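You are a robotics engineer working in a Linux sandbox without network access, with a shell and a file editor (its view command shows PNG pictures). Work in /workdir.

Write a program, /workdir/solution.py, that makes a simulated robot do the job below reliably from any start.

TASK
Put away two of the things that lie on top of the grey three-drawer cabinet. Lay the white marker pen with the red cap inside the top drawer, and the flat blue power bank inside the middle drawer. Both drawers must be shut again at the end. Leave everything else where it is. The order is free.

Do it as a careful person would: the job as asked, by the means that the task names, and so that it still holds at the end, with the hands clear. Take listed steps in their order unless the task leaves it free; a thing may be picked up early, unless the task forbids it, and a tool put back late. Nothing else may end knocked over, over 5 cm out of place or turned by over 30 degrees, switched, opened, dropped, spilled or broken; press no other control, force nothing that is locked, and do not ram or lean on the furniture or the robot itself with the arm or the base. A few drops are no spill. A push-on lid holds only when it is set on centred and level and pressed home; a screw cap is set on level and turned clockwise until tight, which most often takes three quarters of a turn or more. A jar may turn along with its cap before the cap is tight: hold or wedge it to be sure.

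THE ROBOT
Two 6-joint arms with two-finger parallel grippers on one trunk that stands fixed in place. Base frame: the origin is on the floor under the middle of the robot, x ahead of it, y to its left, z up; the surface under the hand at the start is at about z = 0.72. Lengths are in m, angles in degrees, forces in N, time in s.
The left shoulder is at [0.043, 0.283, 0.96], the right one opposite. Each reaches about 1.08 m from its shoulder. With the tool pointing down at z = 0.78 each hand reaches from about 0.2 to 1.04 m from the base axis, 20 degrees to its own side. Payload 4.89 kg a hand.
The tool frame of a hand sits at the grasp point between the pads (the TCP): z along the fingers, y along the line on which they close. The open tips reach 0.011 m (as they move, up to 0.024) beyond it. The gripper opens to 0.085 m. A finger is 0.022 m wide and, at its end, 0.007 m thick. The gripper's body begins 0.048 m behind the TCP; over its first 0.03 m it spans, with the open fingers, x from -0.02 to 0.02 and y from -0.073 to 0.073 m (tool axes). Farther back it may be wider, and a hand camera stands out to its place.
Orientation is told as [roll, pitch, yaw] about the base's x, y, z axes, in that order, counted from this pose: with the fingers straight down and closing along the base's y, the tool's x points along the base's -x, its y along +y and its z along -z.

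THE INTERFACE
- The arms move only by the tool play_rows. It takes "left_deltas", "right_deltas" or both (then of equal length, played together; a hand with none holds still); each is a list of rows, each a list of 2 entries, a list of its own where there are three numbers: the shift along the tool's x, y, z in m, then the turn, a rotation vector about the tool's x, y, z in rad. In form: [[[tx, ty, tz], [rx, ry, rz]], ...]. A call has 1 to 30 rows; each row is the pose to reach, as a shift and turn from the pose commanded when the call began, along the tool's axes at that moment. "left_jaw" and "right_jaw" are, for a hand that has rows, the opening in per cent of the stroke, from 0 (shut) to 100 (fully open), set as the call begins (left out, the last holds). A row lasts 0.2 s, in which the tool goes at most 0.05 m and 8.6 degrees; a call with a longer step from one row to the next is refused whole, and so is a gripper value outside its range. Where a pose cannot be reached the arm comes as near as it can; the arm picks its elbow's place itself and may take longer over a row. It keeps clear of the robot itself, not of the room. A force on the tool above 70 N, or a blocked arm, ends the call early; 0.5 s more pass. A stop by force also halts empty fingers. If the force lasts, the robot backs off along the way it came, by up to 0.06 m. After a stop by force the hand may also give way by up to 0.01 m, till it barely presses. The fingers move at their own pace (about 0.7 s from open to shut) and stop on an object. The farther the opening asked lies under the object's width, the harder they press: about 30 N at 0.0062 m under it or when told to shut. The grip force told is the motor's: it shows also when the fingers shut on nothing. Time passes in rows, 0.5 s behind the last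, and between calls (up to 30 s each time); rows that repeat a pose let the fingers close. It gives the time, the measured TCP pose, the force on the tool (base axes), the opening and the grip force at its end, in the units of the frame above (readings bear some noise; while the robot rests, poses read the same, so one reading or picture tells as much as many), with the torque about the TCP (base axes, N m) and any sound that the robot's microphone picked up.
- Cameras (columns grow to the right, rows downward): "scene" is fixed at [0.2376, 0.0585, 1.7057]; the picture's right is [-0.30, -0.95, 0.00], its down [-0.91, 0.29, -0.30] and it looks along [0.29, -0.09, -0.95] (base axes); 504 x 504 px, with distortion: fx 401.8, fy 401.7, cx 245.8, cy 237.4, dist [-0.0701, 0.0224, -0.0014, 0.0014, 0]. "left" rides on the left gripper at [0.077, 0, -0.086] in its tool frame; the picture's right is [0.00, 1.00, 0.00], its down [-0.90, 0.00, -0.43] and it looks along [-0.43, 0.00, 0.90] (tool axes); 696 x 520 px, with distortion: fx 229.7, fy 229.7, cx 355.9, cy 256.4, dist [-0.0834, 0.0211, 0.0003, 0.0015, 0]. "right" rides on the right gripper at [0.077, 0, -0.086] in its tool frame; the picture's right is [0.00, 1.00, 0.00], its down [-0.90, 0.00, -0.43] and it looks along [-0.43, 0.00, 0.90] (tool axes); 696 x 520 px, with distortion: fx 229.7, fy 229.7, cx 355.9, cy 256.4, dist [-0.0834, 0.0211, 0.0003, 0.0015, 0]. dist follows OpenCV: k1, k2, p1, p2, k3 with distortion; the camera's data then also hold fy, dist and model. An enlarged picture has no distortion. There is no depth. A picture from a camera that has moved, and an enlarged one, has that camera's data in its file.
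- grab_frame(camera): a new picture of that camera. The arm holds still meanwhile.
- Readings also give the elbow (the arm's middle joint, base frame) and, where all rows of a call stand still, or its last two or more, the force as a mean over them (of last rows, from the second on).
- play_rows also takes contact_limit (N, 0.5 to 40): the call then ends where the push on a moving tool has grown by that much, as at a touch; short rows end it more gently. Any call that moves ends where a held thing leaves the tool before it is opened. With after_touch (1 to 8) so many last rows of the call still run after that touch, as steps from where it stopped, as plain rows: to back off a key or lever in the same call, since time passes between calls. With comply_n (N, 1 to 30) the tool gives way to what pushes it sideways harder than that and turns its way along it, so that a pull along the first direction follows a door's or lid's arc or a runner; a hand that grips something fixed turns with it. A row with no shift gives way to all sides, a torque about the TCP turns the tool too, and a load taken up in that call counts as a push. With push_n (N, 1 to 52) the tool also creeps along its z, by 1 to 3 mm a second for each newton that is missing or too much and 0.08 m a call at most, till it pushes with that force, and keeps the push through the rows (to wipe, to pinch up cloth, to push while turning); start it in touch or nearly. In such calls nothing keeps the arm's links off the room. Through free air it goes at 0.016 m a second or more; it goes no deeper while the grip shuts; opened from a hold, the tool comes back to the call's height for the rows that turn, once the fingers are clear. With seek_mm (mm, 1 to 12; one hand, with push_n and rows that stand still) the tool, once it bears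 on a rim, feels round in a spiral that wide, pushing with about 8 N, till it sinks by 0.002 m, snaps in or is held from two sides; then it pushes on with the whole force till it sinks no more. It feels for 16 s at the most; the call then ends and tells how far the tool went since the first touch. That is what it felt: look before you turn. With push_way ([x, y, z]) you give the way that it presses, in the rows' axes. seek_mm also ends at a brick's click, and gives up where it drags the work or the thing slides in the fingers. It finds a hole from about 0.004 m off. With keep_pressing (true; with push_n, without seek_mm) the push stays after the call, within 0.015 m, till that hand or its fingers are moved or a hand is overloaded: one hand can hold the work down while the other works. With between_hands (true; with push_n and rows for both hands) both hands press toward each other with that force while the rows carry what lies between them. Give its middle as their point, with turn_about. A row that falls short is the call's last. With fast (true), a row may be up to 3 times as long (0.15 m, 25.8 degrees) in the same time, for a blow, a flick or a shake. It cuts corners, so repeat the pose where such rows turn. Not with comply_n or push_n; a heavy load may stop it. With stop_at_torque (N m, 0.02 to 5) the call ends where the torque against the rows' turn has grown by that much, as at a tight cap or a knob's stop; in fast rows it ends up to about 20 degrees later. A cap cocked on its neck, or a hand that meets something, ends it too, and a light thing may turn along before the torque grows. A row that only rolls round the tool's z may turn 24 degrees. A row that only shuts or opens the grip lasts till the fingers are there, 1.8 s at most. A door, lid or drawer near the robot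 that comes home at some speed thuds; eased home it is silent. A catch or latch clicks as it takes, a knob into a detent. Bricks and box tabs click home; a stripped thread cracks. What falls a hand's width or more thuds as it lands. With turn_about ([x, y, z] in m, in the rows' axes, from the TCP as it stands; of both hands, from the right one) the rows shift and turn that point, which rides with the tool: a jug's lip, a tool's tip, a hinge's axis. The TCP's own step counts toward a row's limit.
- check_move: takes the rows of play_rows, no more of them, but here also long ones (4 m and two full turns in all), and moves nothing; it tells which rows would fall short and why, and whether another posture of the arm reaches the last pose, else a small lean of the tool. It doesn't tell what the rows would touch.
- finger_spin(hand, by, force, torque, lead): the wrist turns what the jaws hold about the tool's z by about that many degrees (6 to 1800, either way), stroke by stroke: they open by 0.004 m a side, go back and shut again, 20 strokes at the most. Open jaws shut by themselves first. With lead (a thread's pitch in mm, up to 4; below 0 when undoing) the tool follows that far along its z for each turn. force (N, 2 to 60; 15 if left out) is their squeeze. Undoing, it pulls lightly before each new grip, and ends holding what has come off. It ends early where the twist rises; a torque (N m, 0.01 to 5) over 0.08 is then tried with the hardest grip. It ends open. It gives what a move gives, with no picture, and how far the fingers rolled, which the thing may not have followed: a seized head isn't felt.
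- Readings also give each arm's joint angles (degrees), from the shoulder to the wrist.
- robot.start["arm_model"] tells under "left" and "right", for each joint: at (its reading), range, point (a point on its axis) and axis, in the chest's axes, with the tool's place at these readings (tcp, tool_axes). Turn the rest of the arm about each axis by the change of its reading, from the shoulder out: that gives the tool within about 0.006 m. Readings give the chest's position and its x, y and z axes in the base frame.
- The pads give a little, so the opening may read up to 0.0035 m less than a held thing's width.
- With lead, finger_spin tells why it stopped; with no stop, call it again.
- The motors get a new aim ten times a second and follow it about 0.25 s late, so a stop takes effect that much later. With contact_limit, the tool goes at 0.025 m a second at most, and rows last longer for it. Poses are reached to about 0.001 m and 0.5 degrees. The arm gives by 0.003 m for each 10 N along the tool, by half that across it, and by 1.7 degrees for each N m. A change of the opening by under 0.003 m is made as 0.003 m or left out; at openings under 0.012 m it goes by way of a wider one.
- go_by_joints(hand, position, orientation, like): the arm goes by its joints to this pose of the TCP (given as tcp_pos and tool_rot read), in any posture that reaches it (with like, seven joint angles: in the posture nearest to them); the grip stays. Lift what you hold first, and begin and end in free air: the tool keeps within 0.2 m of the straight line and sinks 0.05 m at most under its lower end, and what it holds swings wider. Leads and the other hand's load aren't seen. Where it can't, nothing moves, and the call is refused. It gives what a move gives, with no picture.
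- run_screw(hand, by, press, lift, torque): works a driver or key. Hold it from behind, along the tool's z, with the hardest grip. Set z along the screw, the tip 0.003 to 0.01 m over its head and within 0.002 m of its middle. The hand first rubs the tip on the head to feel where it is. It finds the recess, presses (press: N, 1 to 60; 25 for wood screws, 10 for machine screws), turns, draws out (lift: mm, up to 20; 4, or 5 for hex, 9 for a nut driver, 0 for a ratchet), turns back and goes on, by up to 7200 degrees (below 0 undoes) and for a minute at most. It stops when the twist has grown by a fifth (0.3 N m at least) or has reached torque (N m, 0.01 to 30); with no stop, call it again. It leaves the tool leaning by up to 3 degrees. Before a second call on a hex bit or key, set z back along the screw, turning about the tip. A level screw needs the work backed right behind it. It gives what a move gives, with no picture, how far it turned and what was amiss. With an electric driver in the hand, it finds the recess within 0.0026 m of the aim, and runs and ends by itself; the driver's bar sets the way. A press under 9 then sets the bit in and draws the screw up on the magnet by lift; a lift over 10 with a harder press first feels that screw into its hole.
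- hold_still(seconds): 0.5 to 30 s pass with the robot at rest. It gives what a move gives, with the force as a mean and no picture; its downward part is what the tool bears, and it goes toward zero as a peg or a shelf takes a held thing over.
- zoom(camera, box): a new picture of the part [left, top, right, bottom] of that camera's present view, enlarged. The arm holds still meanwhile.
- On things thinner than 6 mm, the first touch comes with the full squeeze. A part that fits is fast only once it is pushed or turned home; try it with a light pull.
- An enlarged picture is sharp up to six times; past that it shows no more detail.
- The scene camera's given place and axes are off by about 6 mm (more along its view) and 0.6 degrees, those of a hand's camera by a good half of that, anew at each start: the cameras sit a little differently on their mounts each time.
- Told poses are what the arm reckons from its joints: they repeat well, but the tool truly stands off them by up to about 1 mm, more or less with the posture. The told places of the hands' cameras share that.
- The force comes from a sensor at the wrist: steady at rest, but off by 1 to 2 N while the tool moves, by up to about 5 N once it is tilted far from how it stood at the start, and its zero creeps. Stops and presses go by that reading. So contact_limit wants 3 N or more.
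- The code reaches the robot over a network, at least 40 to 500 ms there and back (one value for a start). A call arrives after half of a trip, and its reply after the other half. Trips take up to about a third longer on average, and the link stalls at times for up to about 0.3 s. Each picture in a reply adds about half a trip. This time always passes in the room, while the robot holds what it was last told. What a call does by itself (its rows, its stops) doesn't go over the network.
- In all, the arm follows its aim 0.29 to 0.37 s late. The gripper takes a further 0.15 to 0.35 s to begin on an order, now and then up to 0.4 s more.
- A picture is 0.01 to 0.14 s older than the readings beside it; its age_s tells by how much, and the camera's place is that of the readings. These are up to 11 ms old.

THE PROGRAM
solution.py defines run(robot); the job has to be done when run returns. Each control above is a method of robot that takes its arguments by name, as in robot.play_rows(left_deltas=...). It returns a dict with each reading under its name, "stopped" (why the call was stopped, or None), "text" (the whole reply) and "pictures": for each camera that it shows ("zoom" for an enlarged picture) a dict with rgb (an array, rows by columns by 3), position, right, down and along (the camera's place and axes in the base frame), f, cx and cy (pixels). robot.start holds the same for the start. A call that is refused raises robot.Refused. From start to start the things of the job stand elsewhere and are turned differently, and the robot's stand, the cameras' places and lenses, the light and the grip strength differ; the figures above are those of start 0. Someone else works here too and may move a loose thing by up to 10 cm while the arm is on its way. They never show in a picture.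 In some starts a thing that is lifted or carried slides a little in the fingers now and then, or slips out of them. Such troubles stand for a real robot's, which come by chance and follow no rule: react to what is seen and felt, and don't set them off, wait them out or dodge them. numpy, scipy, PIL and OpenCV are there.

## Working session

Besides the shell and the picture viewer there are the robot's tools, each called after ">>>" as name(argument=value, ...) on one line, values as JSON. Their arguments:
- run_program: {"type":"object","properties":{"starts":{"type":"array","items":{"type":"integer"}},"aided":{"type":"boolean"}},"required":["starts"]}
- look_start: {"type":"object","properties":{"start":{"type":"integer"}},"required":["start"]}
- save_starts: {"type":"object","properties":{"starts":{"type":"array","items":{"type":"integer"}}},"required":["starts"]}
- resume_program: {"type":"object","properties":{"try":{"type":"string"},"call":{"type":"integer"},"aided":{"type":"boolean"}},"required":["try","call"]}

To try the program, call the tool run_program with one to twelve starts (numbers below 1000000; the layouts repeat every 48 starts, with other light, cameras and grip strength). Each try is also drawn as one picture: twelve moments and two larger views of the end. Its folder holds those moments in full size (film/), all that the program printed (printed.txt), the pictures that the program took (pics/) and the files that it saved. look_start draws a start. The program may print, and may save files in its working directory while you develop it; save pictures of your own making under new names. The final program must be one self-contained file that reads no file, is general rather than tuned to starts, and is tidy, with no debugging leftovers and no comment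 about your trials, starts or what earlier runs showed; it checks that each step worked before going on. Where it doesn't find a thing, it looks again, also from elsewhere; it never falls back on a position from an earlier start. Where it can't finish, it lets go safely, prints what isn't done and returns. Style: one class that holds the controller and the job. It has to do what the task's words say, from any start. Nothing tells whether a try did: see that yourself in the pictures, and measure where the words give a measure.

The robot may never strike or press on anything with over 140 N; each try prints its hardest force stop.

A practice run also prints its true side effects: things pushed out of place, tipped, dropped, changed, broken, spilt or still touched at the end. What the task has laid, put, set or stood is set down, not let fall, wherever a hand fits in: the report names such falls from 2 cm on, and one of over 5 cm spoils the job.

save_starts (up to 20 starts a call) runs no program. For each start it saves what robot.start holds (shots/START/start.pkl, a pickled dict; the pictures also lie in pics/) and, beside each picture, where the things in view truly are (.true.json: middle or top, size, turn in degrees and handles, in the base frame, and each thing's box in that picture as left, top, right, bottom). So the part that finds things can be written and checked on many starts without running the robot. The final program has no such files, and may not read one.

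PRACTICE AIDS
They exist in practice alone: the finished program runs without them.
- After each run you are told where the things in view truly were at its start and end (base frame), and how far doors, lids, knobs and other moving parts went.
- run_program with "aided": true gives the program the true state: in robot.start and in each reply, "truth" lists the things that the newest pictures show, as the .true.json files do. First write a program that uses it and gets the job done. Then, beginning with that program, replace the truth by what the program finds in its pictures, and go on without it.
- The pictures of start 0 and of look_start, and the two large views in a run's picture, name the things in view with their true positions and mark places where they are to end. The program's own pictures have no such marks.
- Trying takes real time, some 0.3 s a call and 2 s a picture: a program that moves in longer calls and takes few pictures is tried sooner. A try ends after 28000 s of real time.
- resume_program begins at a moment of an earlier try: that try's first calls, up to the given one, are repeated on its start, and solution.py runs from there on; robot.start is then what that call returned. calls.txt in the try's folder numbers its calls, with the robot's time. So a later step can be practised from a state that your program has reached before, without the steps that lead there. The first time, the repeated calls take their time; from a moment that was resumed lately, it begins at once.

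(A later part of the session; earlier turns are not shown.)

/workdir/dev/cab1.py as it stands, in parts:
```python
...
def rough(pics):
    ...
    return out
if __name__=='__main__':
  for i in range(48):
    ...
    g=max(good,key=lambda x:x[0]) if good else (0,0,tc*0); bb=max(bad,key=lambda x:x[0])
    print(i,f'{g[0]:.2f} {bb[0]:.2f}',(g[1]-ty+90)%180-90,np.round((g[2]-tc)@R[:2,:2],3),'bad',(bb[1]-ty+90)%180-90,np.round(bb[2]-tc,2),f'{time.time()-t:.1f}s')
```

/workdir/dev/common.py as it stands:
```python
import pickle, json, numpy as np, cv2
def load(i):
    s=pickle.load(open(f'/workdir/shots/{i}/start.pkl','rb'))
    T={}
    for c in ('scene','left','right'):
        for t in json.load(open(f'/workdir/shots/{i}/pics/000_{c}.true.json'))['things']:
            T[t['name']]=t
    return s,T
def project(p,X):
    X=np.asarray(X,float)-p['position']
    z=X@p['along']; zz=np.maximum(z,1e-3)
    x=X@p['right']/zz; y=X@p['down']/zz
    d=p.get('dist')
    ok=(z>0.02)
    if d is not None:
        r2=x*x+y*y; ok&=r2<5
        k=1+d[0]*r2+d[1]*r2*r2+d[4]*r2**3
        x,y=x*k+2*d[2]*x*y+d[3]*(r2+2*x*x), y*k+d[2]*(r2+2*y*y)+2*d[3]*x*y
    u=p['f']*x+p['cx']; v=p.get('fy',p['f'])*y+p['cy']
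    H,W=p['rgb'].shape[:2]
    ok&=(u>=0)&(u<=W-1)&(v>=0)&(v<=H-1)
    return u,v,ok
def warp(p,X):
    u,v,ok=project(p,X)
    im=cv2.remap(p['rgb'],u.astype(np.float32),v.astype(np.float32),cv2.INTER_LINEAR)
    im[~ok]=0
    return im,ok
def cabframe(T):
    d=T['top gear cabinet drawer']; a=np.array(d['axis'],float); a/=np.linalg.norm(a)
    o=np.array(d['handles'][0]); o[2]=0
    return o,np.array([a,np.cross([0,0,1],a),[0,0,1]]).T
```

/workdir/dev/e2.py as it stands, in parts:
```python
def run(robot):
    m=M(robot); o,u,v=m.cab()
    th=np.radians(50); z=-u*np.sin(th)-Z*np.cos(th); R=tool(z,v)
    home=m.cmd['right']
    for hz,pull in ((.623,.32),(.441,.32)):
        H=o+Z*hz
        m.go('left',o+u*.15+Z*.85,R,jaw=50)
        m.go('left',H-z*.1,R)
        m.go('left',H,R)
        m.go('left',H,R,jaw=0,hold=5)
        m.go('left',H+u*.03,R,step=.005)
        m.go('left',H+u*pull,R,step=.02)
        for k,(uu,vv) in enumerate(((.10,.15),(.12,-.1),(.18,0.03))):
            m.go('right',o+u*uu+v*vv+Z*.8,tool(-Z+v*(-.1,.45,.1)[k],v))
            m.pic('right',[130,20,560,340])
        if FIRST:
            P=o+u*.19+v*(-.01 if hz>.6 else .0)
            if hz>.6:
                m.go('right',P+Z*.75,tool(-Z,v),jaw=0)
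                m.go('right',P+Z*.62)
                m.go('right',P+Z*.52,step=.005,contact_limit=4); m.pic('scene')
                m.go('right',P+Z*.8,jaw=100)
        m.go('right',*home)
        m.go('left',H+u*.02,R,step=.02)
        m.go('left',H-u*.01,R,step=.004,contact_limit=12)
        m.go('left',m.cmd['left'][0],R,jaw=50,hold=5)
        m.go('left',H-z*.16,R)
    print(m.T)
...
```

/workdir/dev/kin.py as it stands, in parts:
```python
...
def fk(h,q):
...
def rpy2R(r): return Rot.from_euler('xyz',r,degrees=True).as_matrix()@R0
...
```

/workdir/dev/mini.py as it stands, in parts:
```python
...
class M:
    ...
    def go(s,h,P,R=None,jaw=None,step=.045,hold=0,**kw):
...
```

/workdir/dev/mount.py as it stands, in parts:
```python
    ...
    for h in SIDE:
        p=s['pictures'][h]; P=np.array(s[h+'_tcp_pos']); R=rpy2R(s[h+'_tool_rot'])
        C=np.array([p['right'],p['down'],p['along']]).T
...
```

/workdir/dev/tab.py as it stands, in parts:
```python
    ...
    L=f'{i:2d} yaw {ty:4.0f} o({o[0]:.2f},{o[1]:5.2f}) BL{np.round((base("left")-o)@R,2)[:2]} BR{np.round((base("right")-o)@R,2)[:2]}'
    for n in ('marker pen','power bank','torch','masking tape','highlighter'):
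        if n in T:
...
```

View /workdir/dev/m.png

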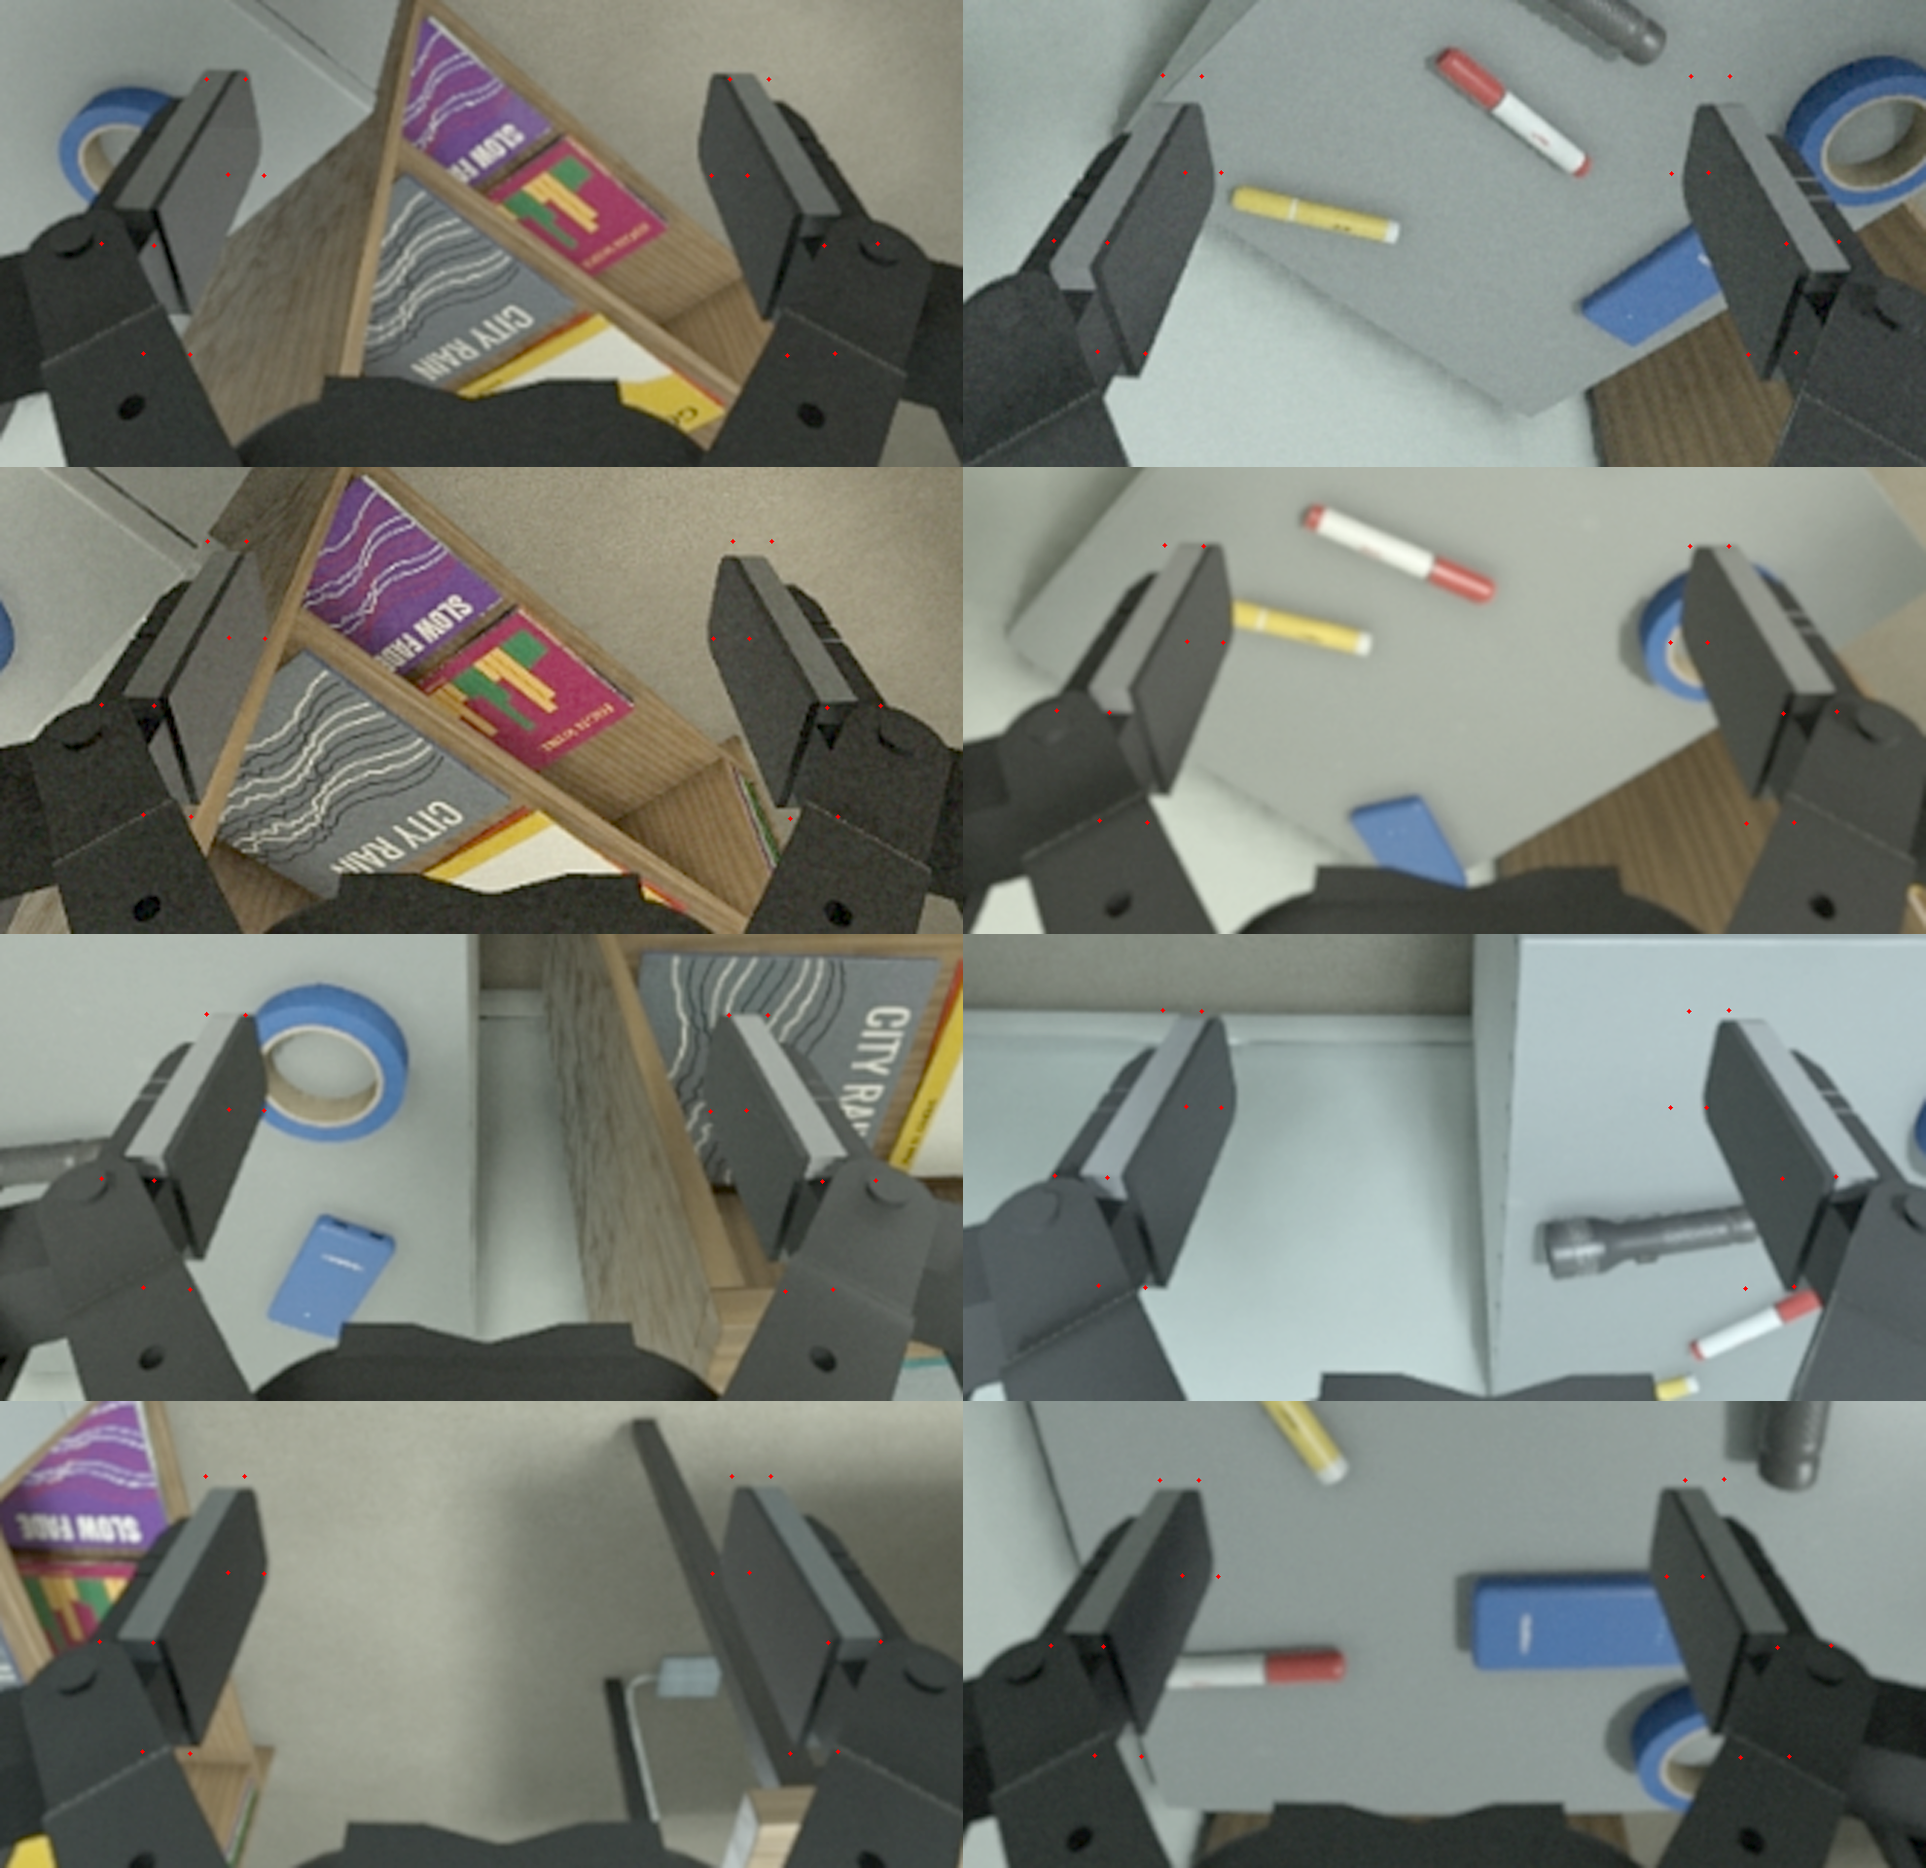

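```bash
cd /workdir/dev; cat > cab2.py <<'E'
from common import load,cabframe
import numpy as np, cv2, pickle, os, sys, time
from types import SimpleNamespace as Rec
from scipy import optimize, ndimage
from scipy.spatial.transform import Rotation
from kin import rpy2R
np.set_printoptions(precision=2,suppress=True,linewidth=200)
inv=np.linalg.inv
TOP=.72; BACK,FRONT,HALF=-.587,-.036,.23
def pose(position=(0,0,0), axes=np.eye(3)):
    position,axes=np.asarray(position,float),np.asarray(axes,float)
    T=np.zeros(np.broadcast_shapes(position.shape[:-1],axes.shape[:-2])+(4,4))
    T[...,:3,:3],T[...,:3,3],T[...,3,3]=axes,position,1
    return T
def apply(T,points): return points@np.swapaxes(T[...,:3,:3],-1,-2)+T[...,None,:3,3]
def turn(v): return Rotation.from_rotvec(v).as_matrix()
def mkview(name,p):
    return Rec(name=name,rgb=p['rgb'],log=cv2.GaussianBlur(np.log(p['rgb'].astype(np.float32)+12),(0,0),.7),told=pose(p['position'],np.array([p['right'],p['down'],p['along']]).T),f=np.array([p['f'],p.get('fy',p['f'])]),c=np.array([p['cx'],p['cy']]),dist=p.get('dist',np.zeros(5)))
def pixels(view,local):
    x,y=np.moveaxis(local[...,:2]/np.maximum(local[...,2:],1e-3),-1,0)
    k1,k2,p1,p2,k3=view.dist; r2=np.minimum(x*x+y*y,5)
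    k=1+r2*(k1+r2*(k2+r2*k3))
    return np.stack([x*k+2*p1*x*y+p2*(r2+2*x*x),y*k+2*p2*x*y+p1*(r2+2*y*y)],-1)*view.f+view.c
def sample(im,px): return cv2.remap(im,px.astype(np.float32),None,cv2.INTER_LINEAR,borderMode=cv2.BORDER_REPLICATE)
def shown(view,local,mount):
    px=pixels(view,local)
    ok=(local[...,2]>.02)&((px>3)&(px<np.array(view.rgb.shape[1::-1])-4)).all(-1)
    ray=local@mount[:3,:3].T; eye=mount[:3,3]
    hit=eye+ray*(eye[0]/np.maximum(-ray[...,:1],1e-6))
    return ok&((hit[...,2]>.031)|((abs(hit[...,1])<.033)&(hit[...,2]>-.028)))
def pieces(corners,n):
    c=np.array(corners,float); pts=np.concatenate([np.linspace(a,b,n+1)[:-1] for a,b in zip(c,c[1:])]+[c[-1:]])
    return np.stack([pts[:-1],pts[1:]],1)
OUT=pieces([(FRONT,-HALF,TOP),(FRONT,HALF,TOP),(BACK,HALF,TOP),(BACK,-HALF,TOP),(FRONT,-HALF,TOP)],8)
E=.011; W=.0425
f=np.array([[(.011,-.0485,E),(.011,-.0435,E)],[(.009,-W,E),(0,-W,E)],[(0,-W,E),(-.009,-W,E)],[(-.011,-W,E-.003),(-.011,-W,E-.018)],[(-.011,-W,E-.018),(-.011,-W,E-.033)],[(.02,-.0135,-.049),(.02,-.0065,-.049)]])
FING=np.concatenate([f,f[:,::-1]*[1,-1,1]])
def profiles(view,ends,reach):
    px=pixels(view,ends); d=px[:,1]-px[:,0]; n=np.stack([d[:,1],-d[:,0]],-1)/np.linalg.norm(d,axis=-1,keepdims=True)
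    s=np.arange(-reach,reach+.1,.5); t=np.linspace(0,1,12)
    line=pixels(view,ends[:,:1]+t[:,None]*(ends[:,1:]-ends[:,:1]))
    strip=sample(view.log,(line[:,:,None]+s[:,None]*n[:,None,None]).reshape(-1,len(s),2)).reshape(len(ends),12,len(s),3)
    return s,n,np.gradient(strip.mean(1),.5,axis=1)
def fingers(view,mount):
    ends=apply(inv(mount),FING); mid=ends.mean(1)
    s,n,g=profiles(view,ends,30); g=np.tanh(g.mean(-1)/.1)
    ax=np.arange(-.012,.0121,.001); shifts=np.stack(np.meshgrid(ax,ax,ax),-1).reshape(-1,3)
    off=((pixels(view,mid-shifts[:,None])-pixels(view,mid))*n).sum(-1)
    score=sum(np.interp(off[:,i],s,g[i]) for i in range(len(g)))-(shifts**2).sum(-1)/.012**2
    return shifts[score.argmax()],score.max()
def fit(views,mounts,cab0,log=None):
    names=['left','right']
    x=np.zeros(15); spread=np.r_[.02,.02,.03,np.tile([.004]*3+[.006]*3,2)]
    for k,h in enumerate(names): x[3+6*k:6+6*k]=fingers(next(v for v in views if v.name==h),mounts[h])[0]
    def unpack(x): return cab0@pose([x[0],x[1],0],turn([0,0,x[2]])),{h:pose(x[3+6*k:6+6*k],turn(x[6+6*k:9+6*k])) for k,h in enumerate(names)}
    def local(x,view):
        cab,fix=unpack(x)
        return np.concatenate([apply(inv(view.told@fix[view.name])@cab,OUT),apply(inv(mounts[view.name]@fix[view.name]),FING)])
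    for reach in (.02,.012,.006,.004):
        found=[]
        for view in views:
            ends=local(x,view); use=shown(view,ends,mounts[view.name]).all(1); use[len(OUT):]=True
            s,n,g=profiles(view,ends[use],20); mid=ends[use].mean(1); finger=np.flatnonzero(use)>=len(OUT)
            strength=np.where(finger[:,None],g.mean(-1),np.linalg.norm(g,axis=-1)/1.7).clip(0)
            width=np.where(finger,2,np.maximum(view.f[0]*reach/np.linalg.norm(mid,axis=-1)/2,1.5))
            peak=(strength>=ndimage.maximum_filter1d(strength,3,axis=1))*np.tanh(strength/.04)*np.exp(-.5*(s/width[:,None])**2)
            k=peak.argmax(1).clip(1,len(s)-2); a,b,c=(strength[np.arange(len(k)),k+j] for j in(-1,0,1))
            off=s[k]+(.25*(a-c)/np.minimum(a-2*b+c,-1e-6)).clip(-.25,.25)
            found.append((view,use,n,pixels(view,mid)+n*off[:,None],np.tanh(b/.03)))
        def misfit(x): return np.concatenate([((pixels(v,local(x,v)[use].mean(1))-seen)*n).sum(-1)*w for v,use,n,seen,w in found])
        sc=reach*120
        def res(x):
            r=misfit(x); return np.r_[np.sign(r)*sc*np.sqrt(np.log1p((r/sc)**2))/.7,x/spread]
        x=optimize.least_squares(res,x,x_scale=spread).x
    if log is not None:
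        for v,use,n,seen,w in found:
            r=((seen-pixels(v,local(x,v)[use].mean(1)))*n).sum(-1); R=np.full(len(use),np.nan); R[use]=r; log.append(R)
    return unpack(x),x,misfit(x)
if __name__=='__main__':
    import cab1
    cache=pickle.load(open('rough.pkl','rb')) if os.path.exists('rough.pkl') else {}
    log=[]; X=[]; errs=[]
    for i in range(48):
        s,T=load(i); o,R=cabframe(T)
        if i not in cache: cache[i]=max(cab1.rough(list(s['pictures'].values())),key=lambda a:a[0])
        _,yaw,c=cache[i]; yaw=np.radians(yaw+np.random.uniform(-.75,.75))
        if np.cos(yaw)*c[0]+np.sin(yaw)*c[1]>0: yaw+=np.pi
        cab0=pose([*c,0],turn([0,0,yaw]))@pose([-(BACK+FRONT)/2,0,0])
        views=[mkview(h,s['pictures'][h]) for h in('left','right')]
        mounts={v.name:inv(pose(s[v.name+'_tcp_pos'],rpy2R(s[v.name+'_tool_rot'])))@v.told for v in views}
        t=time.time(); (cab,fix),x,r=fit(views,mounts,cab0,log); X.append(x)
        D=inv(pose(o,R))@cab; e=np.r_[D[:2,3]*1e3,np.degrees(np.arctan2(D[1,0],D[0,0]))]; errs.append(e)
        print(i,e,'L',x[3:6]*1e3,np.degrees(x[6:9]),'R',x[9:12]*1e3,np.degrees(x[12:]),len(r),np.mean(abs(r)<1).round(2),f'{time.time()-t:.1f}s')
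    pickle.dump(cache,open('rough.pkl','wb'))
    X=np.array(X); C=np.r_[X[:,3:9],X[:,9:]]*np.r_[[1e3]*3,[57.3]*3]; print('cam mean',C.mean(0),'sd',C.std(0)); print('err',np.mean(errs,0),np.std(errs,0),np.abs(errs).max(0))
    print(np.nanmedian(log,0)); print(np.nanmedian(np.abs(log-np.nanmedian(log,0)),0))
E
python3 cab2.py
```

```text
0 [ 2.24 -2.08  0.16] L [3.08 1.67 3.96] [-0.36 -0.19 -0.48] R [-1.04 -0.28  0.66] [ 0.26  0.33 -0.06] 54 0.78 0.4s
1 [-2.03  1.53  0.23] L [ 0.28 -0.16 -3.58] [-0.19 -0.26 -0.08] R [ 0.66 -0.36 -0.5 ] [-0.02  0.1  -0.02] 55 0.84 0.2s
2 [-0.79 -0.83  0.12] L [-1.74 -3.5   2.05] [-0.28 -0.36 -0.23] R [-0.06 -1.21  8.29] [ 0.31  0.31 -0.24] 43 0.86 0.2s
3 [ 1.79  2.32 -0.3 ] L [ 0.59 -3.12  0.98] [-0.12 -0.24 -0.24] R [-2.7   0.84 -2.69] [0.29 0.25 0.02] 40 0.78 0.3s
4 [ 2.59 22.87  0.47] L [ 1.81 -1.92  4.6 ] [-0.06 -0.54 -0.19] R [-3.91 -0.53  0.56] [ 0.17  0.35 -0.11] 49 0.78 0.2s
5 [-0.67  0.02 -0.04] L [ 3.07 -3.06  0.45] [-0.12 -0.01 -0.38] R [-0.21  3.18 -0.8 ] [ 0.18  0.05 -0.18] 41 0.85 0.2s
6 [-1.92  2.4   0.1 ] L [ 0.34 -3.81  0.2 ] [ 0.04 -0.12 -0.2 ] R [ 0.56 -0.89  0.57] [0.02 0.09 0.05] 44 0.77 0.3s
7 [-2.56  0.16 -0.27] L [5.85 5.41 6.47] [-0.28 -0.12 -0.54] R [-0.03 -0.3   2.29] [ 0.17  0.24 -0.02] 42 0.76 0.3s
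8 [1.25 5.51 0.54] L [-0.08 -3.97  3.42] [-0.28 -0.31 -0.39] R [  2.84  -2.61 -12.19] [0.21 0.66 0.02] 46 0.85 0.4s
9 [-4.4  -2.99 -0.02] L [4.13 1.2  0.83] [-0.25 -0.16 -0.21] R [ 0.19 -3.95  1.25] [0.16 0.21 0.07] 47 0.89 0.2s
10 [-0.85  0.41  0.47] L [ 1.8  -0.66 -2.71] [ 0.1  -0.17 -0.42] R [-2.9  -2.26  3.62] [0.24 0.06 0.18] 43 0.81 0.2s
11 [-0.98 -0.2   0.11] L [ 0.   -0.95  9.45] [-0.26 -0.25 -0.21] R [ 0.29 -3.3  -1.31] [ 0.26  0.15 -0.08] 46 0.83 0.2s
12 [-0.75  1.01  0.18] L [ 2.92 -2.45  7.87] [-0.43 -0.23 -0.17] R [1.57 1.73 2.18] [ 0.2   0.33 -0.19] 53 0.89 0.2s
13 [-1.72  1.6  -0.12] L [ 1.35 -0.96  7.36] [-0.24 -0.08 -0.3 ] R [-2.25  2.32  0.6 ] [ 0.14  0.09 -0.21] 39 0.77 0.2s
14 [ 1.22 -0.77  0.19] L [ 2.5  -2.03 -9.93] [-0.27  0.05 -0.21] R [ 1.6  -2.37 -3.57] [ 0.24  0.32 -0.06] 53 0.75 0.2s
15 [-0.07  0.9   0.17] L [-5.07 -1.96 -0.74] [ 0.14 -0.11 -0.06] R [ 1.92 -4.48  4.48] [ 0.22 -0.08 -0.03] 46 0.78 0.5s
16 [ 7.94 -0.14  0.36] L [-2.46  0.72  3.25] [ 0.05  0.11 -0.07] R [-3.87  1.37  3.63] [-0.02 -0.28 -0.15] 38 0.87 0.2s
17 [-1.18  1.49  0.15] L [ 2.52 -1.01 -0.62] [-0.03 -0.57  0.04] R [ 1.45 -5.4   4.01] [ 0.03  0.11 -0.1 ] 45 0.78 0.2s
18 [-0.53  2.66  0.14] L [3.48 0.63 4.78] [-0.23 -0.11 -0.15] R [ 1.92  0.92 -3.09] [ 0.16  0.36 -0.09] 44 0.82 0.3s
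19 [-2.83  0.3   0.11] L [-3.8  -0.54 -5.63] [-0.14  0.1  -0.03] R [ 1.96 -0.81  2.  ] [-0.03 -0.1  -0.07] 47 0.87 0.2s
20 [0.31 1.65 0.28] L [ 1.95 -3.89  0.68] [-0.21 -0.32 -0.57] R [ 6.61 -0.04  7.64] [ 0.21  0.41 -0.02] 42 0.88 0.2s
21 [-1.51  1.67  0.  ] L [-0.81 -2.9   3.78] [-0.25 -0.43 -0.42] R [ 0.4   1.93 -0.18] [ 0.18  0.31 -0.24] 37 0.78 0.2s
22 [-2.44  2.41  0.43] L [-3.57 -1.96 -7.22] [ 0.09 -0.    0.1 ] R [-2.16 -0.55  8.5 ] [ 0.03 -0.07  0.17] 38 0.76 0.2s
23 [-1.13 -0.51  0.39] L [ 0.23 -2.72  1.29] [-0.21 -0.24 -0.28] R [-3.34 -1.23  0.81] [ 0.25  0.35 -0.02] 41 0.88 0.2s
24 [0.39 0.89 0.19] L [-4.5   3.22 10.29] [-0.08 -0.32 -0.35] R [4.75 0.4  1.68] [ 0.32  0.1  -0.15] 44 0.84 0.2s
25 [ 9.3  -0.15 -0.45] L [ 2.26 -1.25  8.08] [-0.01  0.09  0.11] R [1.06 4.44 1.76] [-0.   -0.21  0.04] 50 0.86 0.3s
26 [ 2.45 -0.59 -0.3 ] L [-2.36  0.52  1.55] [0.15 0.25 0.01] R [ 2.    1.25 -5.31] [-0.31 -0.06  0.24] 48 0.85 0.4s
27 [0.85 1.15 0.6 ] L [-3.03  0.44  1.13] [-0.13 -0.08  0.07] R [ 2.68  0.57 -0.35] [ 0.11  0.11 -0.3 ] 44 0.84 0.2s
28 [-1.08 -1.48 -0.32] L [-1.17 -3.09 -2.74] [ 0.26 -0.48 -0.39] R [ 0.25 -1.61 -0.09] [0.14 0.16 0.13] 49 0.9 0.2s
29 [-3.03  0.72  0.17] L [ 1.32 -2.45  0.48] [-0.   -0.15  0.03] R [ 0.44 -3.33  5.49] [0.02 0.13 0.21] 42 0.76 0.2s
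30 [0.82 0.97 0.34] L [-0.27  0.18 -0.68] [-0.04 -0.19  0.2 ] R [-2.91 -0.24  3.24] [-0.12  0.13 -0.08] 40 0.75 0.3s
31 [-2.03 -0.24 -0.03] L [-3.06  0.07  1.69] [ 0.08 -0.18 -0.28] R [-1.73 -2.19 -4.3 ] [-0.02  0.06  0.04] 43 0.81 0.2s
32 [-2.05  1.57 -0.06] L [-0.81  0.22  8.4 ] [-0.34 -0.4  -0.32] R [ 2.   -2.53 -5.08] [ 0.26  0.17 -0.08] 40 0.8 0.2s
33 [-3.15  0.84  0.08] L [-0.22 -2.52  7.55] [-0.23 -0.02 -0.11] R [ 2.97 -1.26 -0.7 ] [0.16 0.21 0.01] 53 0.81 0.3s
34 [-1.67  1.67  0.23] L [ 4.33 -1.15  0.77] [-0.1  -0.18 -0.3 ] R [1.02 3.26 3.91] [ 0.02  0.33 -0.23] 45 0.87 0.3s
35 [-1.89  0.07  0.08] L [ 1.34 -2.39  1.04] [ 0.   -0.09 -0.1 ] R [4.62 1.19 1.27] [ 0.12  0.18 -0.14] 45 0.84 0.2s
36 [ 0.35 -3.94 -0.23] L [ 3.68 -0.23 -1.07] [-0.18 -0.2  -0.3 ] R [-0.63 -3.77 -0.07] [ 0.22  0.18 -0.02] 42 0.83 0.3s
37 [-1.46  0.29  0.36] L [ 0.46 -3.65 -2.21] [ 0.06 -0.15 -0.35] R [-0.82  0.45 -3.43] [0.05 0.17 0.23] 50 0.76 0.3s
38 [-0.01  4.86  0.02] L [-3.67 -0.72 -0.17] [ 0.21 -0.43 -0.33] R [ 2.77  2.4  -3.51] [0.07 0.12 0.21] 44 0.77 0.3s
39 [-2.31  0.07 -0.17] L [ 3.76 -1.38  1.35] [-0.12 -0.02 -0.14] R [ 1.79 -2.62 -5.44] [ 0.14  0.02 -0.12] 54 0.89 0.2s
40 [-4.32 -2.03 -0.21] L [-4.05 -1.34 -8.18] [ 0.05 -0.1  -0.02] R [0.68 2.87 0.7 ] [-0.    0.06 -0.04] 45 0.89 0.2s
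41 [-1.54  0.18  0.41] L [ 1.83 -1.04  3.53] [-0.34 -0.34 -0.43] R [-1.25  1.26  2.48] [ 0.2   0.48 -0.17] 40 0.85 0.2s
42 [-0.75  1.26  0.03] L [ 5.16 -0.52 -2.14] [0.05 0.26 0.29] R [-0.66  2.19  1.17] [-0.07 -0.08  0.07] 43 0.91 0.3s
43 [-2.89 -0.52 -0.01] L [-2.24  1.76 -5.56] [-0.06  0.05  0.13] R [-5.06  0.58  1.29] [ 0.03 -0.08 -0.  ] 37 0.78 0.2s
44 [-2.69 -2.35  0.03] L [-1.45 -5.17 -1.91] [-0.29 -0.61 -0.23] R [-3.17  1.38 -2.32] [-0.02  0.16 -0.04] 45 0.78 0.2s
45 [-1.56  0.5   0.18] L [-0.23 -1.99 -1.28] [ 0.03 -0.32 -0.17] R [ 1.27 -0.14 -4.65] [-0.06  0.41 -0.05] 40 0.88 0.3s
46 [-1.25 -0.62 -0.28] L [ 1.2  -0.95  5.73] [-0.29 -0.    0.03] R [ 1.33 -2.24  3.42] [ 0.22  0.15 -0.13] 47 0.81 0.2s
47 [0.91 0.86 0.11] L [0.45 1.66 6.03] [-0.04 -0.09 -0.25] R [-0.56 -0.25  5.39] [-0.01 -0.02 -0.05] 36 0.75 0.2s
cam mean [ 0.31 -0.73  0.9   0.   -0.01 -0.11] sd [2.53 2.12 4.23 0.18 0.25 0.18]
err [-0.58  0.95  0.1 ] [2.51 3.62 0.24] [ 9.3  22.87  0.6 ]
[-0.08 -0.07  0.03 -0.02 -0.01 -0.01  0.01  0.04  0.24  0.06 -0.06 -0.08 -0.09  0.    0.03 -0.03  0.25 -1.06  0.23  0.04  2.18   nan   nan   nan   nan   nan   nan  0.11  0.01 -0.04  0.12  0.11 -0.34
  0.16  0.04 -0.13 -0.14 -0.07 -0.18  0.14 -0.02 -0.13 -0.12 -0.07]
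[0.16 0.11 0.11 0.09 0.07 0.08 0.12 0.12 0.25 0.16 0.1  0.15 0.13 0.2  0.09 0.32 0.   1.11 0.08 1.35 0.29  nan  nan  nan  nan  nan  nan 0.02 0.15 0.1  0.18 0.19 0.62 0.33 0.32 0.21 0.19 1.3  0.74
 0.27 0.17 0.24 0.25 0.25]/workdir/dev/cab2.py:96: RuntimeWarning: All-NaN slice encountered
  print(np.nanmedian(log,0)); print(np.nanmedian(np.abs(log-np.nanmedian(log,0)),0))
```

```bash
mkdir -p /workdir/dev && cd /workdir/dev && cat > core.py <<'E'
"""Lay the red-capped marker in the top drawer and the power bank in the middle drawer.

The cabinet is found by its outline, which also corrects the hand cameras' mounts. Every grip,
view and route is then chosen against a model of the arms, the furniture and the loose things.
Lengths are in m, joint angles in degrees, poses are 4 x 4 matrices.
"""
from types import SimpleNamespace as Record

import cv2
import numpy as np
from numpy.linalg import inv, norm
from scipy import ndimage
from scipy.optimize import least_squares
from scipy.sparse.csgraph import dijkstra
from scipy.spatial.transform import Rotation

AHEAD, ACROSS, UP = np.eye(3)

# The robot, in the base frame. Boxes are (x from, x to, y from, y to, z from, z to).
SIDE = {"left": 1, "right": -1}
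SHOULDER = {hand: np.array([0.06, 0.42 * side, 0.96]) for hand, side in SIDE.items()}
UPPER_ARM, FOREARM, WRIST_OFFSET, WRIST, TOOL = 0.425, 0.392, 0.134, 0.1, 0.242
JOINT_RANGE = np.array([[-120, -80, 2, -60, 20, -172], [120, 110, 152, 270, 160, 172]])
PARKED = np.array([-55.0, -15, 105, 90, 90, 0])
TRUNK = [(-0.13, 0.16, -0.55, 0.55, 0.72, 0.81), (-0.08, 0.08, -0.08, 0.08, 0, 0.8),
         (-0.16, 0, -0.1, 0.1, 0.8, 2)]
# Spheres along an arm: way along upper arm, forearm, elbow axis, wrist and tool, then radius.
LINKS = np.array(
    [(t, 0, 0.138, 0, 0, 0.06) for t in np.linspace(0.05, UPPER_ARM, 6)]
    + [(UPPER_ARM, 0, t, 0, 0, 0.06) for t in (0.08, 0.02)]
    + [(UPPER_ARM, t, 0.007, 0, 0, 0.046) for t in np.linspace(0.06, FOREARM, 8)]
    + [(UPPER_ARM, FOREARM, t, 0, 0, 0.046) for t in (-0.015, 0.07)]
    + [(UPPER_ARM, FOREARM, WRIST_OFFSET, t, 0, 0.046) for t in (-0.015, 0.05, 0.11)]
    + [(UPPER_ARM, FOREARM, WRIST_OFFSET, WRIST, t, 0.046) for t in (-0.02, 0.035, 0.08)])
INNER_LINKS = 16
ARM_MARGIN, HAND_MARGIN, TRAVEL_MARGIN = 0.015, 0.003, 0.012
STROKE, PAD = 0.085, 0.011
# Edges of one open finger and of the palm, as a hand's camera sees them (tool frame).
FINGER_EDGES = np.array([
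    [(0.011, -0.0485, 0.011), (0.011, -0.0435, 0.011)],
    [(0.009, -0.0425, 0.011), (0, -0.0425, 0.011)],
    [(0, -0.0425, 0.011), (-0.009, -0.0425, 0.011)],
    [(-0.011, -0.0425, 0.008), (-0.011, -0.0425, -0.007)],
    [(-0.011, -0.0425, -0.007), (-0.011, -0.0425, -0.022)],
    [(0.02, -0.0135, -0.049), (0.02, -0.0065, -0.049)]])
GRIPPER_EDGES = np.concatenate([FINGER_EDGES, FINGER_EDGES[:, ::-1] * (1, -1, 1)])

# The cabinet, in its own frame: origin on the floor under the handles, x out of the drawers.
BACK, FRONT, HALF_WIDTH, TOP = -0.587, -0.036, 0.23, 0.72
INNER_BACK, INNER_FRONT, INNER_HALF = -0.534, -0.068, 0.185
PANEL, BAR, HANDLE_HEIGHTS = 0.018, 0.012, (0.623, 0.441, 0.186)
DRAWERS = {
    "top": dict(floor=0.584, rim=0.662, panel=(0.551, 0.695), handle=0.623, pull=0.34),
    "middle": dict(floor=0.365, rim=0.495, panel=(0.333, 0.549), handle=0.441, pull=0.38)}
CORNERS = np.array([(FRONT, -HALF_WIDTH, TOP), (FRONT, HALF_WIDTH, TOP),
                    (BACK, HALF_WIDTH, TOP), (BACK, -HALF_WIDTH, TOP)])
OUTLINE = np.array([(a + (b - a) * k / 8, a + (b - a) * (k + 1) / 8)
                    for a, b in zip(CORNERS, np.roll(CORNERS, -1, 0)) for k in range(8)])
# The cabinet's body, the walls, the shelf and the side table.
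FURNITURE = [(BACK, FRONT, -HALF_WIDTH, HALF_WIDTH, 0, TOP), (-1, -0.6, -3, 3, 0, 3),
             (-1, 3, 1.6, 2, 0, 3), (-0.6, -0.2, -1.6, -0.35, 0, 0.94),
             (0.5, 1.6, -1.6, -0.55, 0, 0.9)]
CELL, CLUTTER_HEIGHT, FLAT_HEIGHT = 0.002, 0.05, 0.028

# The things. A patch is (colour, from, to) along the thing's length.
THINGS = [
    dict(name="marker", drawer="top", size=(0.135, 0.018, 0.018), opening=0.04,
         patches=[("red", 0.0205, 0.0675), ("white", -0.061, 0.0205), ("red", -0.0675, -0.061)],
         shifts=(-0.04, -0.02, 0, 0.02, 0.04), skews=(0, 15, 30, 42, 52), slides=False),
    dict(name="power bank", drawer="middle", size=(0.14, 0.068, 0.016), opening=STROKE,
         patches=[("blue", -0.07, 0.07)], shifts=(0,), skews=(0,), slides=True)]
TILTS = (-47, -40, -30, -20, -10, 0, 10, 20, 30)

# Length of one row of a move.
FREE, LADEN, GENTLE, FEELING = 0.045, 0.03, 0.016, 0.005


def rigid(position, axes):
    """Pose, or array of poses, from positions and rotation matrices."""
    position = np.asarray(position, float)
    result = np.zeros(np.broadcast_shapes(position.shape[:-1], axes.shape[:-2]) + (4, 4))
    result[..., :3, :3], result[..., :3, 3], result[..., 3, 3] = axes, position, 1
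    return result


def pose(position=(0, 0, 0), turn=(0, 0, 0)):
    """Pose, or array of poses, from positions and rotation vectors."""
    turn = np.asarray(turn, float)
    axes = Rotation.from_rotvec(turn.reshape(-1, 3)).as_matrix()
    return rigid(position, axes.reshape(turn.shape + (3,)))


def split(poses):
    """Positions and rotation vectors of poses."""
    return poses[..., :3, 3], Rotation.from_matrix(poses[..., :3, :3]).as_rotvec()


def vector(x, y, z):
    return np.stack(np.broadcast_arrays(x, y, z), -1).astype(float)


def combinations(*values):
    return [a.ravel() for a in np.meshgrid(*values, indexing="ij")]


def apply(poses, points):
    return points @ np.swapaxes(poses[..., :3, :3], -1, -2) + poses[..., None, :3, 3]


def pointing(heading, tilt):
    """Tool pose with the fingers down, tilted about their closing line and turned to a heading."""
    return pose(turn=vector(0, 0, heading)) @ pose(turn=vector(0, np.pi - tilt, 0))


def backed_off(tools, height):
    """Where the tool waits above a pose at which it works."""
    return pose(UP * (height - 0.03)) @ tools @ pose(UP * -0.05)


def forward_kinematics(hand, joints):
    """Tool poses and the centres of the arm's spheres."""
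    side = SIDE[hand]
    q1, q2, q3, q4, q5, q6 = np.moveaxis(np.radians(joints)[..., None], -2, 0)
    outward = np.cos(q1) * AHEAD - side * np.sin(q1) * ACROSS
    inward = side * np.cross(outward, UP)
    upper, fore, wrist, normal = (np.sin(a) * outward + np.cos(a) * UP for a in (
        q2, q2 + q3, q2 + q3 - q4 + np.pi / 2, q2 + q3 - q4 + np.pi))
    z = np.sin(q5) * normal + np.cos(q5) * inward
    x = side * np.cross(z, wrist) * np.sin(q6) - wrist * np.cos(q6)
    links = np.stack([upper, fore, inward, wrist, z], -2)
    tip = SHOULDER[hand] + np.array([UPPER_ARM, FOREARM, WRIST_OFFSET, WRIST, TOOL]) @ links
    return rigid(tip, np.stack([x, np.cross(z, x), z], -1)), SHOULDER[hand] + LINKS[:, :5] @ links


def inverse_kinematics(hand, tools):
    """Joint angles with the elbow up, and the reach to spare (negative where out of reach)."""
    side, x, z = SIDE[hand], tools[..., :3, 0], tools[..., :3, 2]
    centre = tools[..., :3, 3] - TOOL * z - SHOULDER[hand]
    radius = np.maximum(norm(centre[..., :2], axis=-1), WRIST_OFFSET)
    heading = np.arctan2(centre[..., 1], centre[..., 0]) + side * np.arcsin(WRIST_OFFSET / radius)
    outward = vector(np.cos(heading), np.sin(heading), 0)
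    q5 = np.arccos((side * np.cross(outward, UP) * z).sum(-1).clip(-1, 1))
    lean = np.arctan2((z * outward).sum(-1), z[..., 2]) - np.pi / 2
    wrist = np.sin(lean)[..., None] * outward + np.cos(lean)[..., None] * UP
    out, rise = ((centre - WRIST * wrist) * outward).sum(-1), centre[..., 2] - WRIST * wrist[..., 2]
    span = np.hypot(out, rise)
    q3 = np.arccos(((span**2 - UPPER_ARM**2 - FOREARM**2) / (2 * UPPER_ARM * FOREARM)).clip(-1, 1))
    q2 = np.arctan2(out, rise) - np.arctan2(FOREARM * np.sin(q3), UPPER_ARM + FOREARM * np.cos(q3))
    q4 = (q2 + q3 + np.pi / 2 - lean + 1.3) % (2 * np.pi) - 1.3
    q6 = np.arctan2(side * (x * np.cross(z, wrist)).sum(-1), -(x * wrist).sum(-1))
    joints = np.degrees(np.stack([-side * heading, q2, q3, q4, q5, q6], -1))
    inside = np.minimum(joints - JOINT_RANGE[0], JOINT_RANGE[1] - joints)
    inside[..., 2] = JOINT_RANGE[1, 2] - joints[..., 2]
    spare = np.minimum(UPPER_ARM + FOREARM - 0.004 - span, 0.003 * inside.min(-1))
    return joints, np.minimum(spare, radius - WRIST_OFFSET - 0.05)


def tip_reach(opening):
    """How far the finger tips stand out beyond the tool's origin."""
    return np.sqrt(0.0571**2 - (opening / 2 - 0.005) ** 2) - 0.032


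def gripper_spheres(opening):
    """Spheres (x, y, z, radius) of the gripper's body and of its pads, in the tool frame."""
    y, z = opening / 2, tip_reach(opening)
    body = [(0, 0, -0.085, 0.036), (0, 0, -0.12, 0.042), (0.08, 0, -0.097, 0.022),
            (0.055, 0, -0.105, 0.015), (-0.042, 0, -0.1, 0.024)]
    pads = []
    for s in (-1, 1):
        body += [(0, s * (y + 0.02), z - 0.051, 0.015), (0, s * (0.045 + y / 4), -0.068, 0.018),
                 (0, s * 0.045, -0.088, 0.022)]
        pads += [(x, s * (y + 0.0035), z - back, 0.005)
                 for x in (-0.007, 0.007) for back in (0.004, 0.018)]
        pads += [(0, s * (y + 0.009), z - 0.035, 0.012)]
    return np.array(body), np.array(pads)


def box_distance(points, boxes):
    """Signed distance from each point to the nearest box."""
    points = np.moveaxis(points, -1, 0).astype(np.float32)
    nearest = np.inf
    for box in np.reshape(boxes, (-1, 3, 2)).tolist():
        x, y, z = (np.maximum(low - p, p - high) for p, (low, high) in zip(points, box))
        outside = np.sqrt(x.clip(0) ** 2 + y.clip(0) ** 2 + z.clip(0) ** 2)
        nearest = np.minimum(nearest, outside + np.maximum(np.maximum(x, y), z).clip(max=0))
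    return nearest


def sphere_distance(points, centres, radii):
    """Signed distance from each point to the nearest sphere."""
    square = ((points**2).sum(-1)[..., None] + (centres**2).sum(-1)[..., None, :]
              - 2 * points @ np.swapaxes(centres, -1, -2))
    return (np.sqrt(square.clip(0)) - radii).min(-1)


def hidden(eyes, points, boxes):
    """Whether a box lies between each eye and each point."""
    eyes = eyes[..., None, :]
    rays = points - eyes + 1e-9
    result = False
    for box in np.reshape(boxes, (-1, 3, 2)):
        a, b = (box[:, 0] - eyes) / rays, (box[:, 1] - eyes) / rays
        enter, leave = np.minimum(a, b).max(-1), np.maximum(a, b).min(-1)
        result = result | ((enter < leave) & (enter < 0.999) & (leave > 0))
    return result


def to_pixels(view, points):
    """Pixel coordinates of points given in the camera's frame."""
    x, y = np.moveaxis(points[..., :2] / np.maximum(points[..., 2:], 1e-3), -1, 0)
    k1, k2, p1, p2, k3 = view.distortion
    r2 = np.minimum(x * x + y * y, 5)
    radial = 1 + r2 * (k1 + r2 * (k2 + r2 * k3))
    bent = [x * radial + 2 * p1 * x * y + p2 * (r2 + 2 * x * x),
            y * radial + 2 * p2 * x * y + p1 * (r2 + 2 * y * y)]
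    return np.stack(bent, -1) * view.focal + view.centre


def in_picture(view, points):
    pixels = to_pixels(view, points)
    return (points[..., 2] > 0.02) & ((pixels > 2) & (pixels < view.size - 3)).all(-1)


def sample(image, pixels):
    return cv2.remap(image, pixels.astype(np.float32), None, cv2.INTER_LINEAR,
                     borderMode=cv2.BORDER_REPLICATE)


def edge_profiles(view, edges, offsets):
    """Normals of edges in the picture, and the colour gradient at offsets along these."""
    along = np.linspace(0, 1, 12)[:, None]
    line = to_pixels(view, edges[:, :1] + along * (edges[:, 1:] - edges[:, :1]))
    normals = (line[:, -1] - line[:, 0])[:, ::-1] * (1, -1)
    normals /= norm(normals, axis=-1, keepdims=True)
    pixels = line[:, :, None] + offsets[:, None] * normals[:, None, None]
    strips = sample(view.colour, pixels.reshape(-1, len(offsets), 2))
    return normals, np.gradient(strips.reshape(pixels.shape[:3] + (3,)).mean(1), offsets, axis=1)


def disc(diameter):
    size = int(diameter / CELL) | 1
    return cv2.getStructuringElement(cv2.MORPH_ELLIPSE, (size, size))


class Trouble(Exception):
    """A step did not work."""


class Job:
    def __init__(self, robot):
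        self.robot = robot
        self.state = robot.start
        self.random = np.random.default_rng(0)
        self.cabinet = pose()
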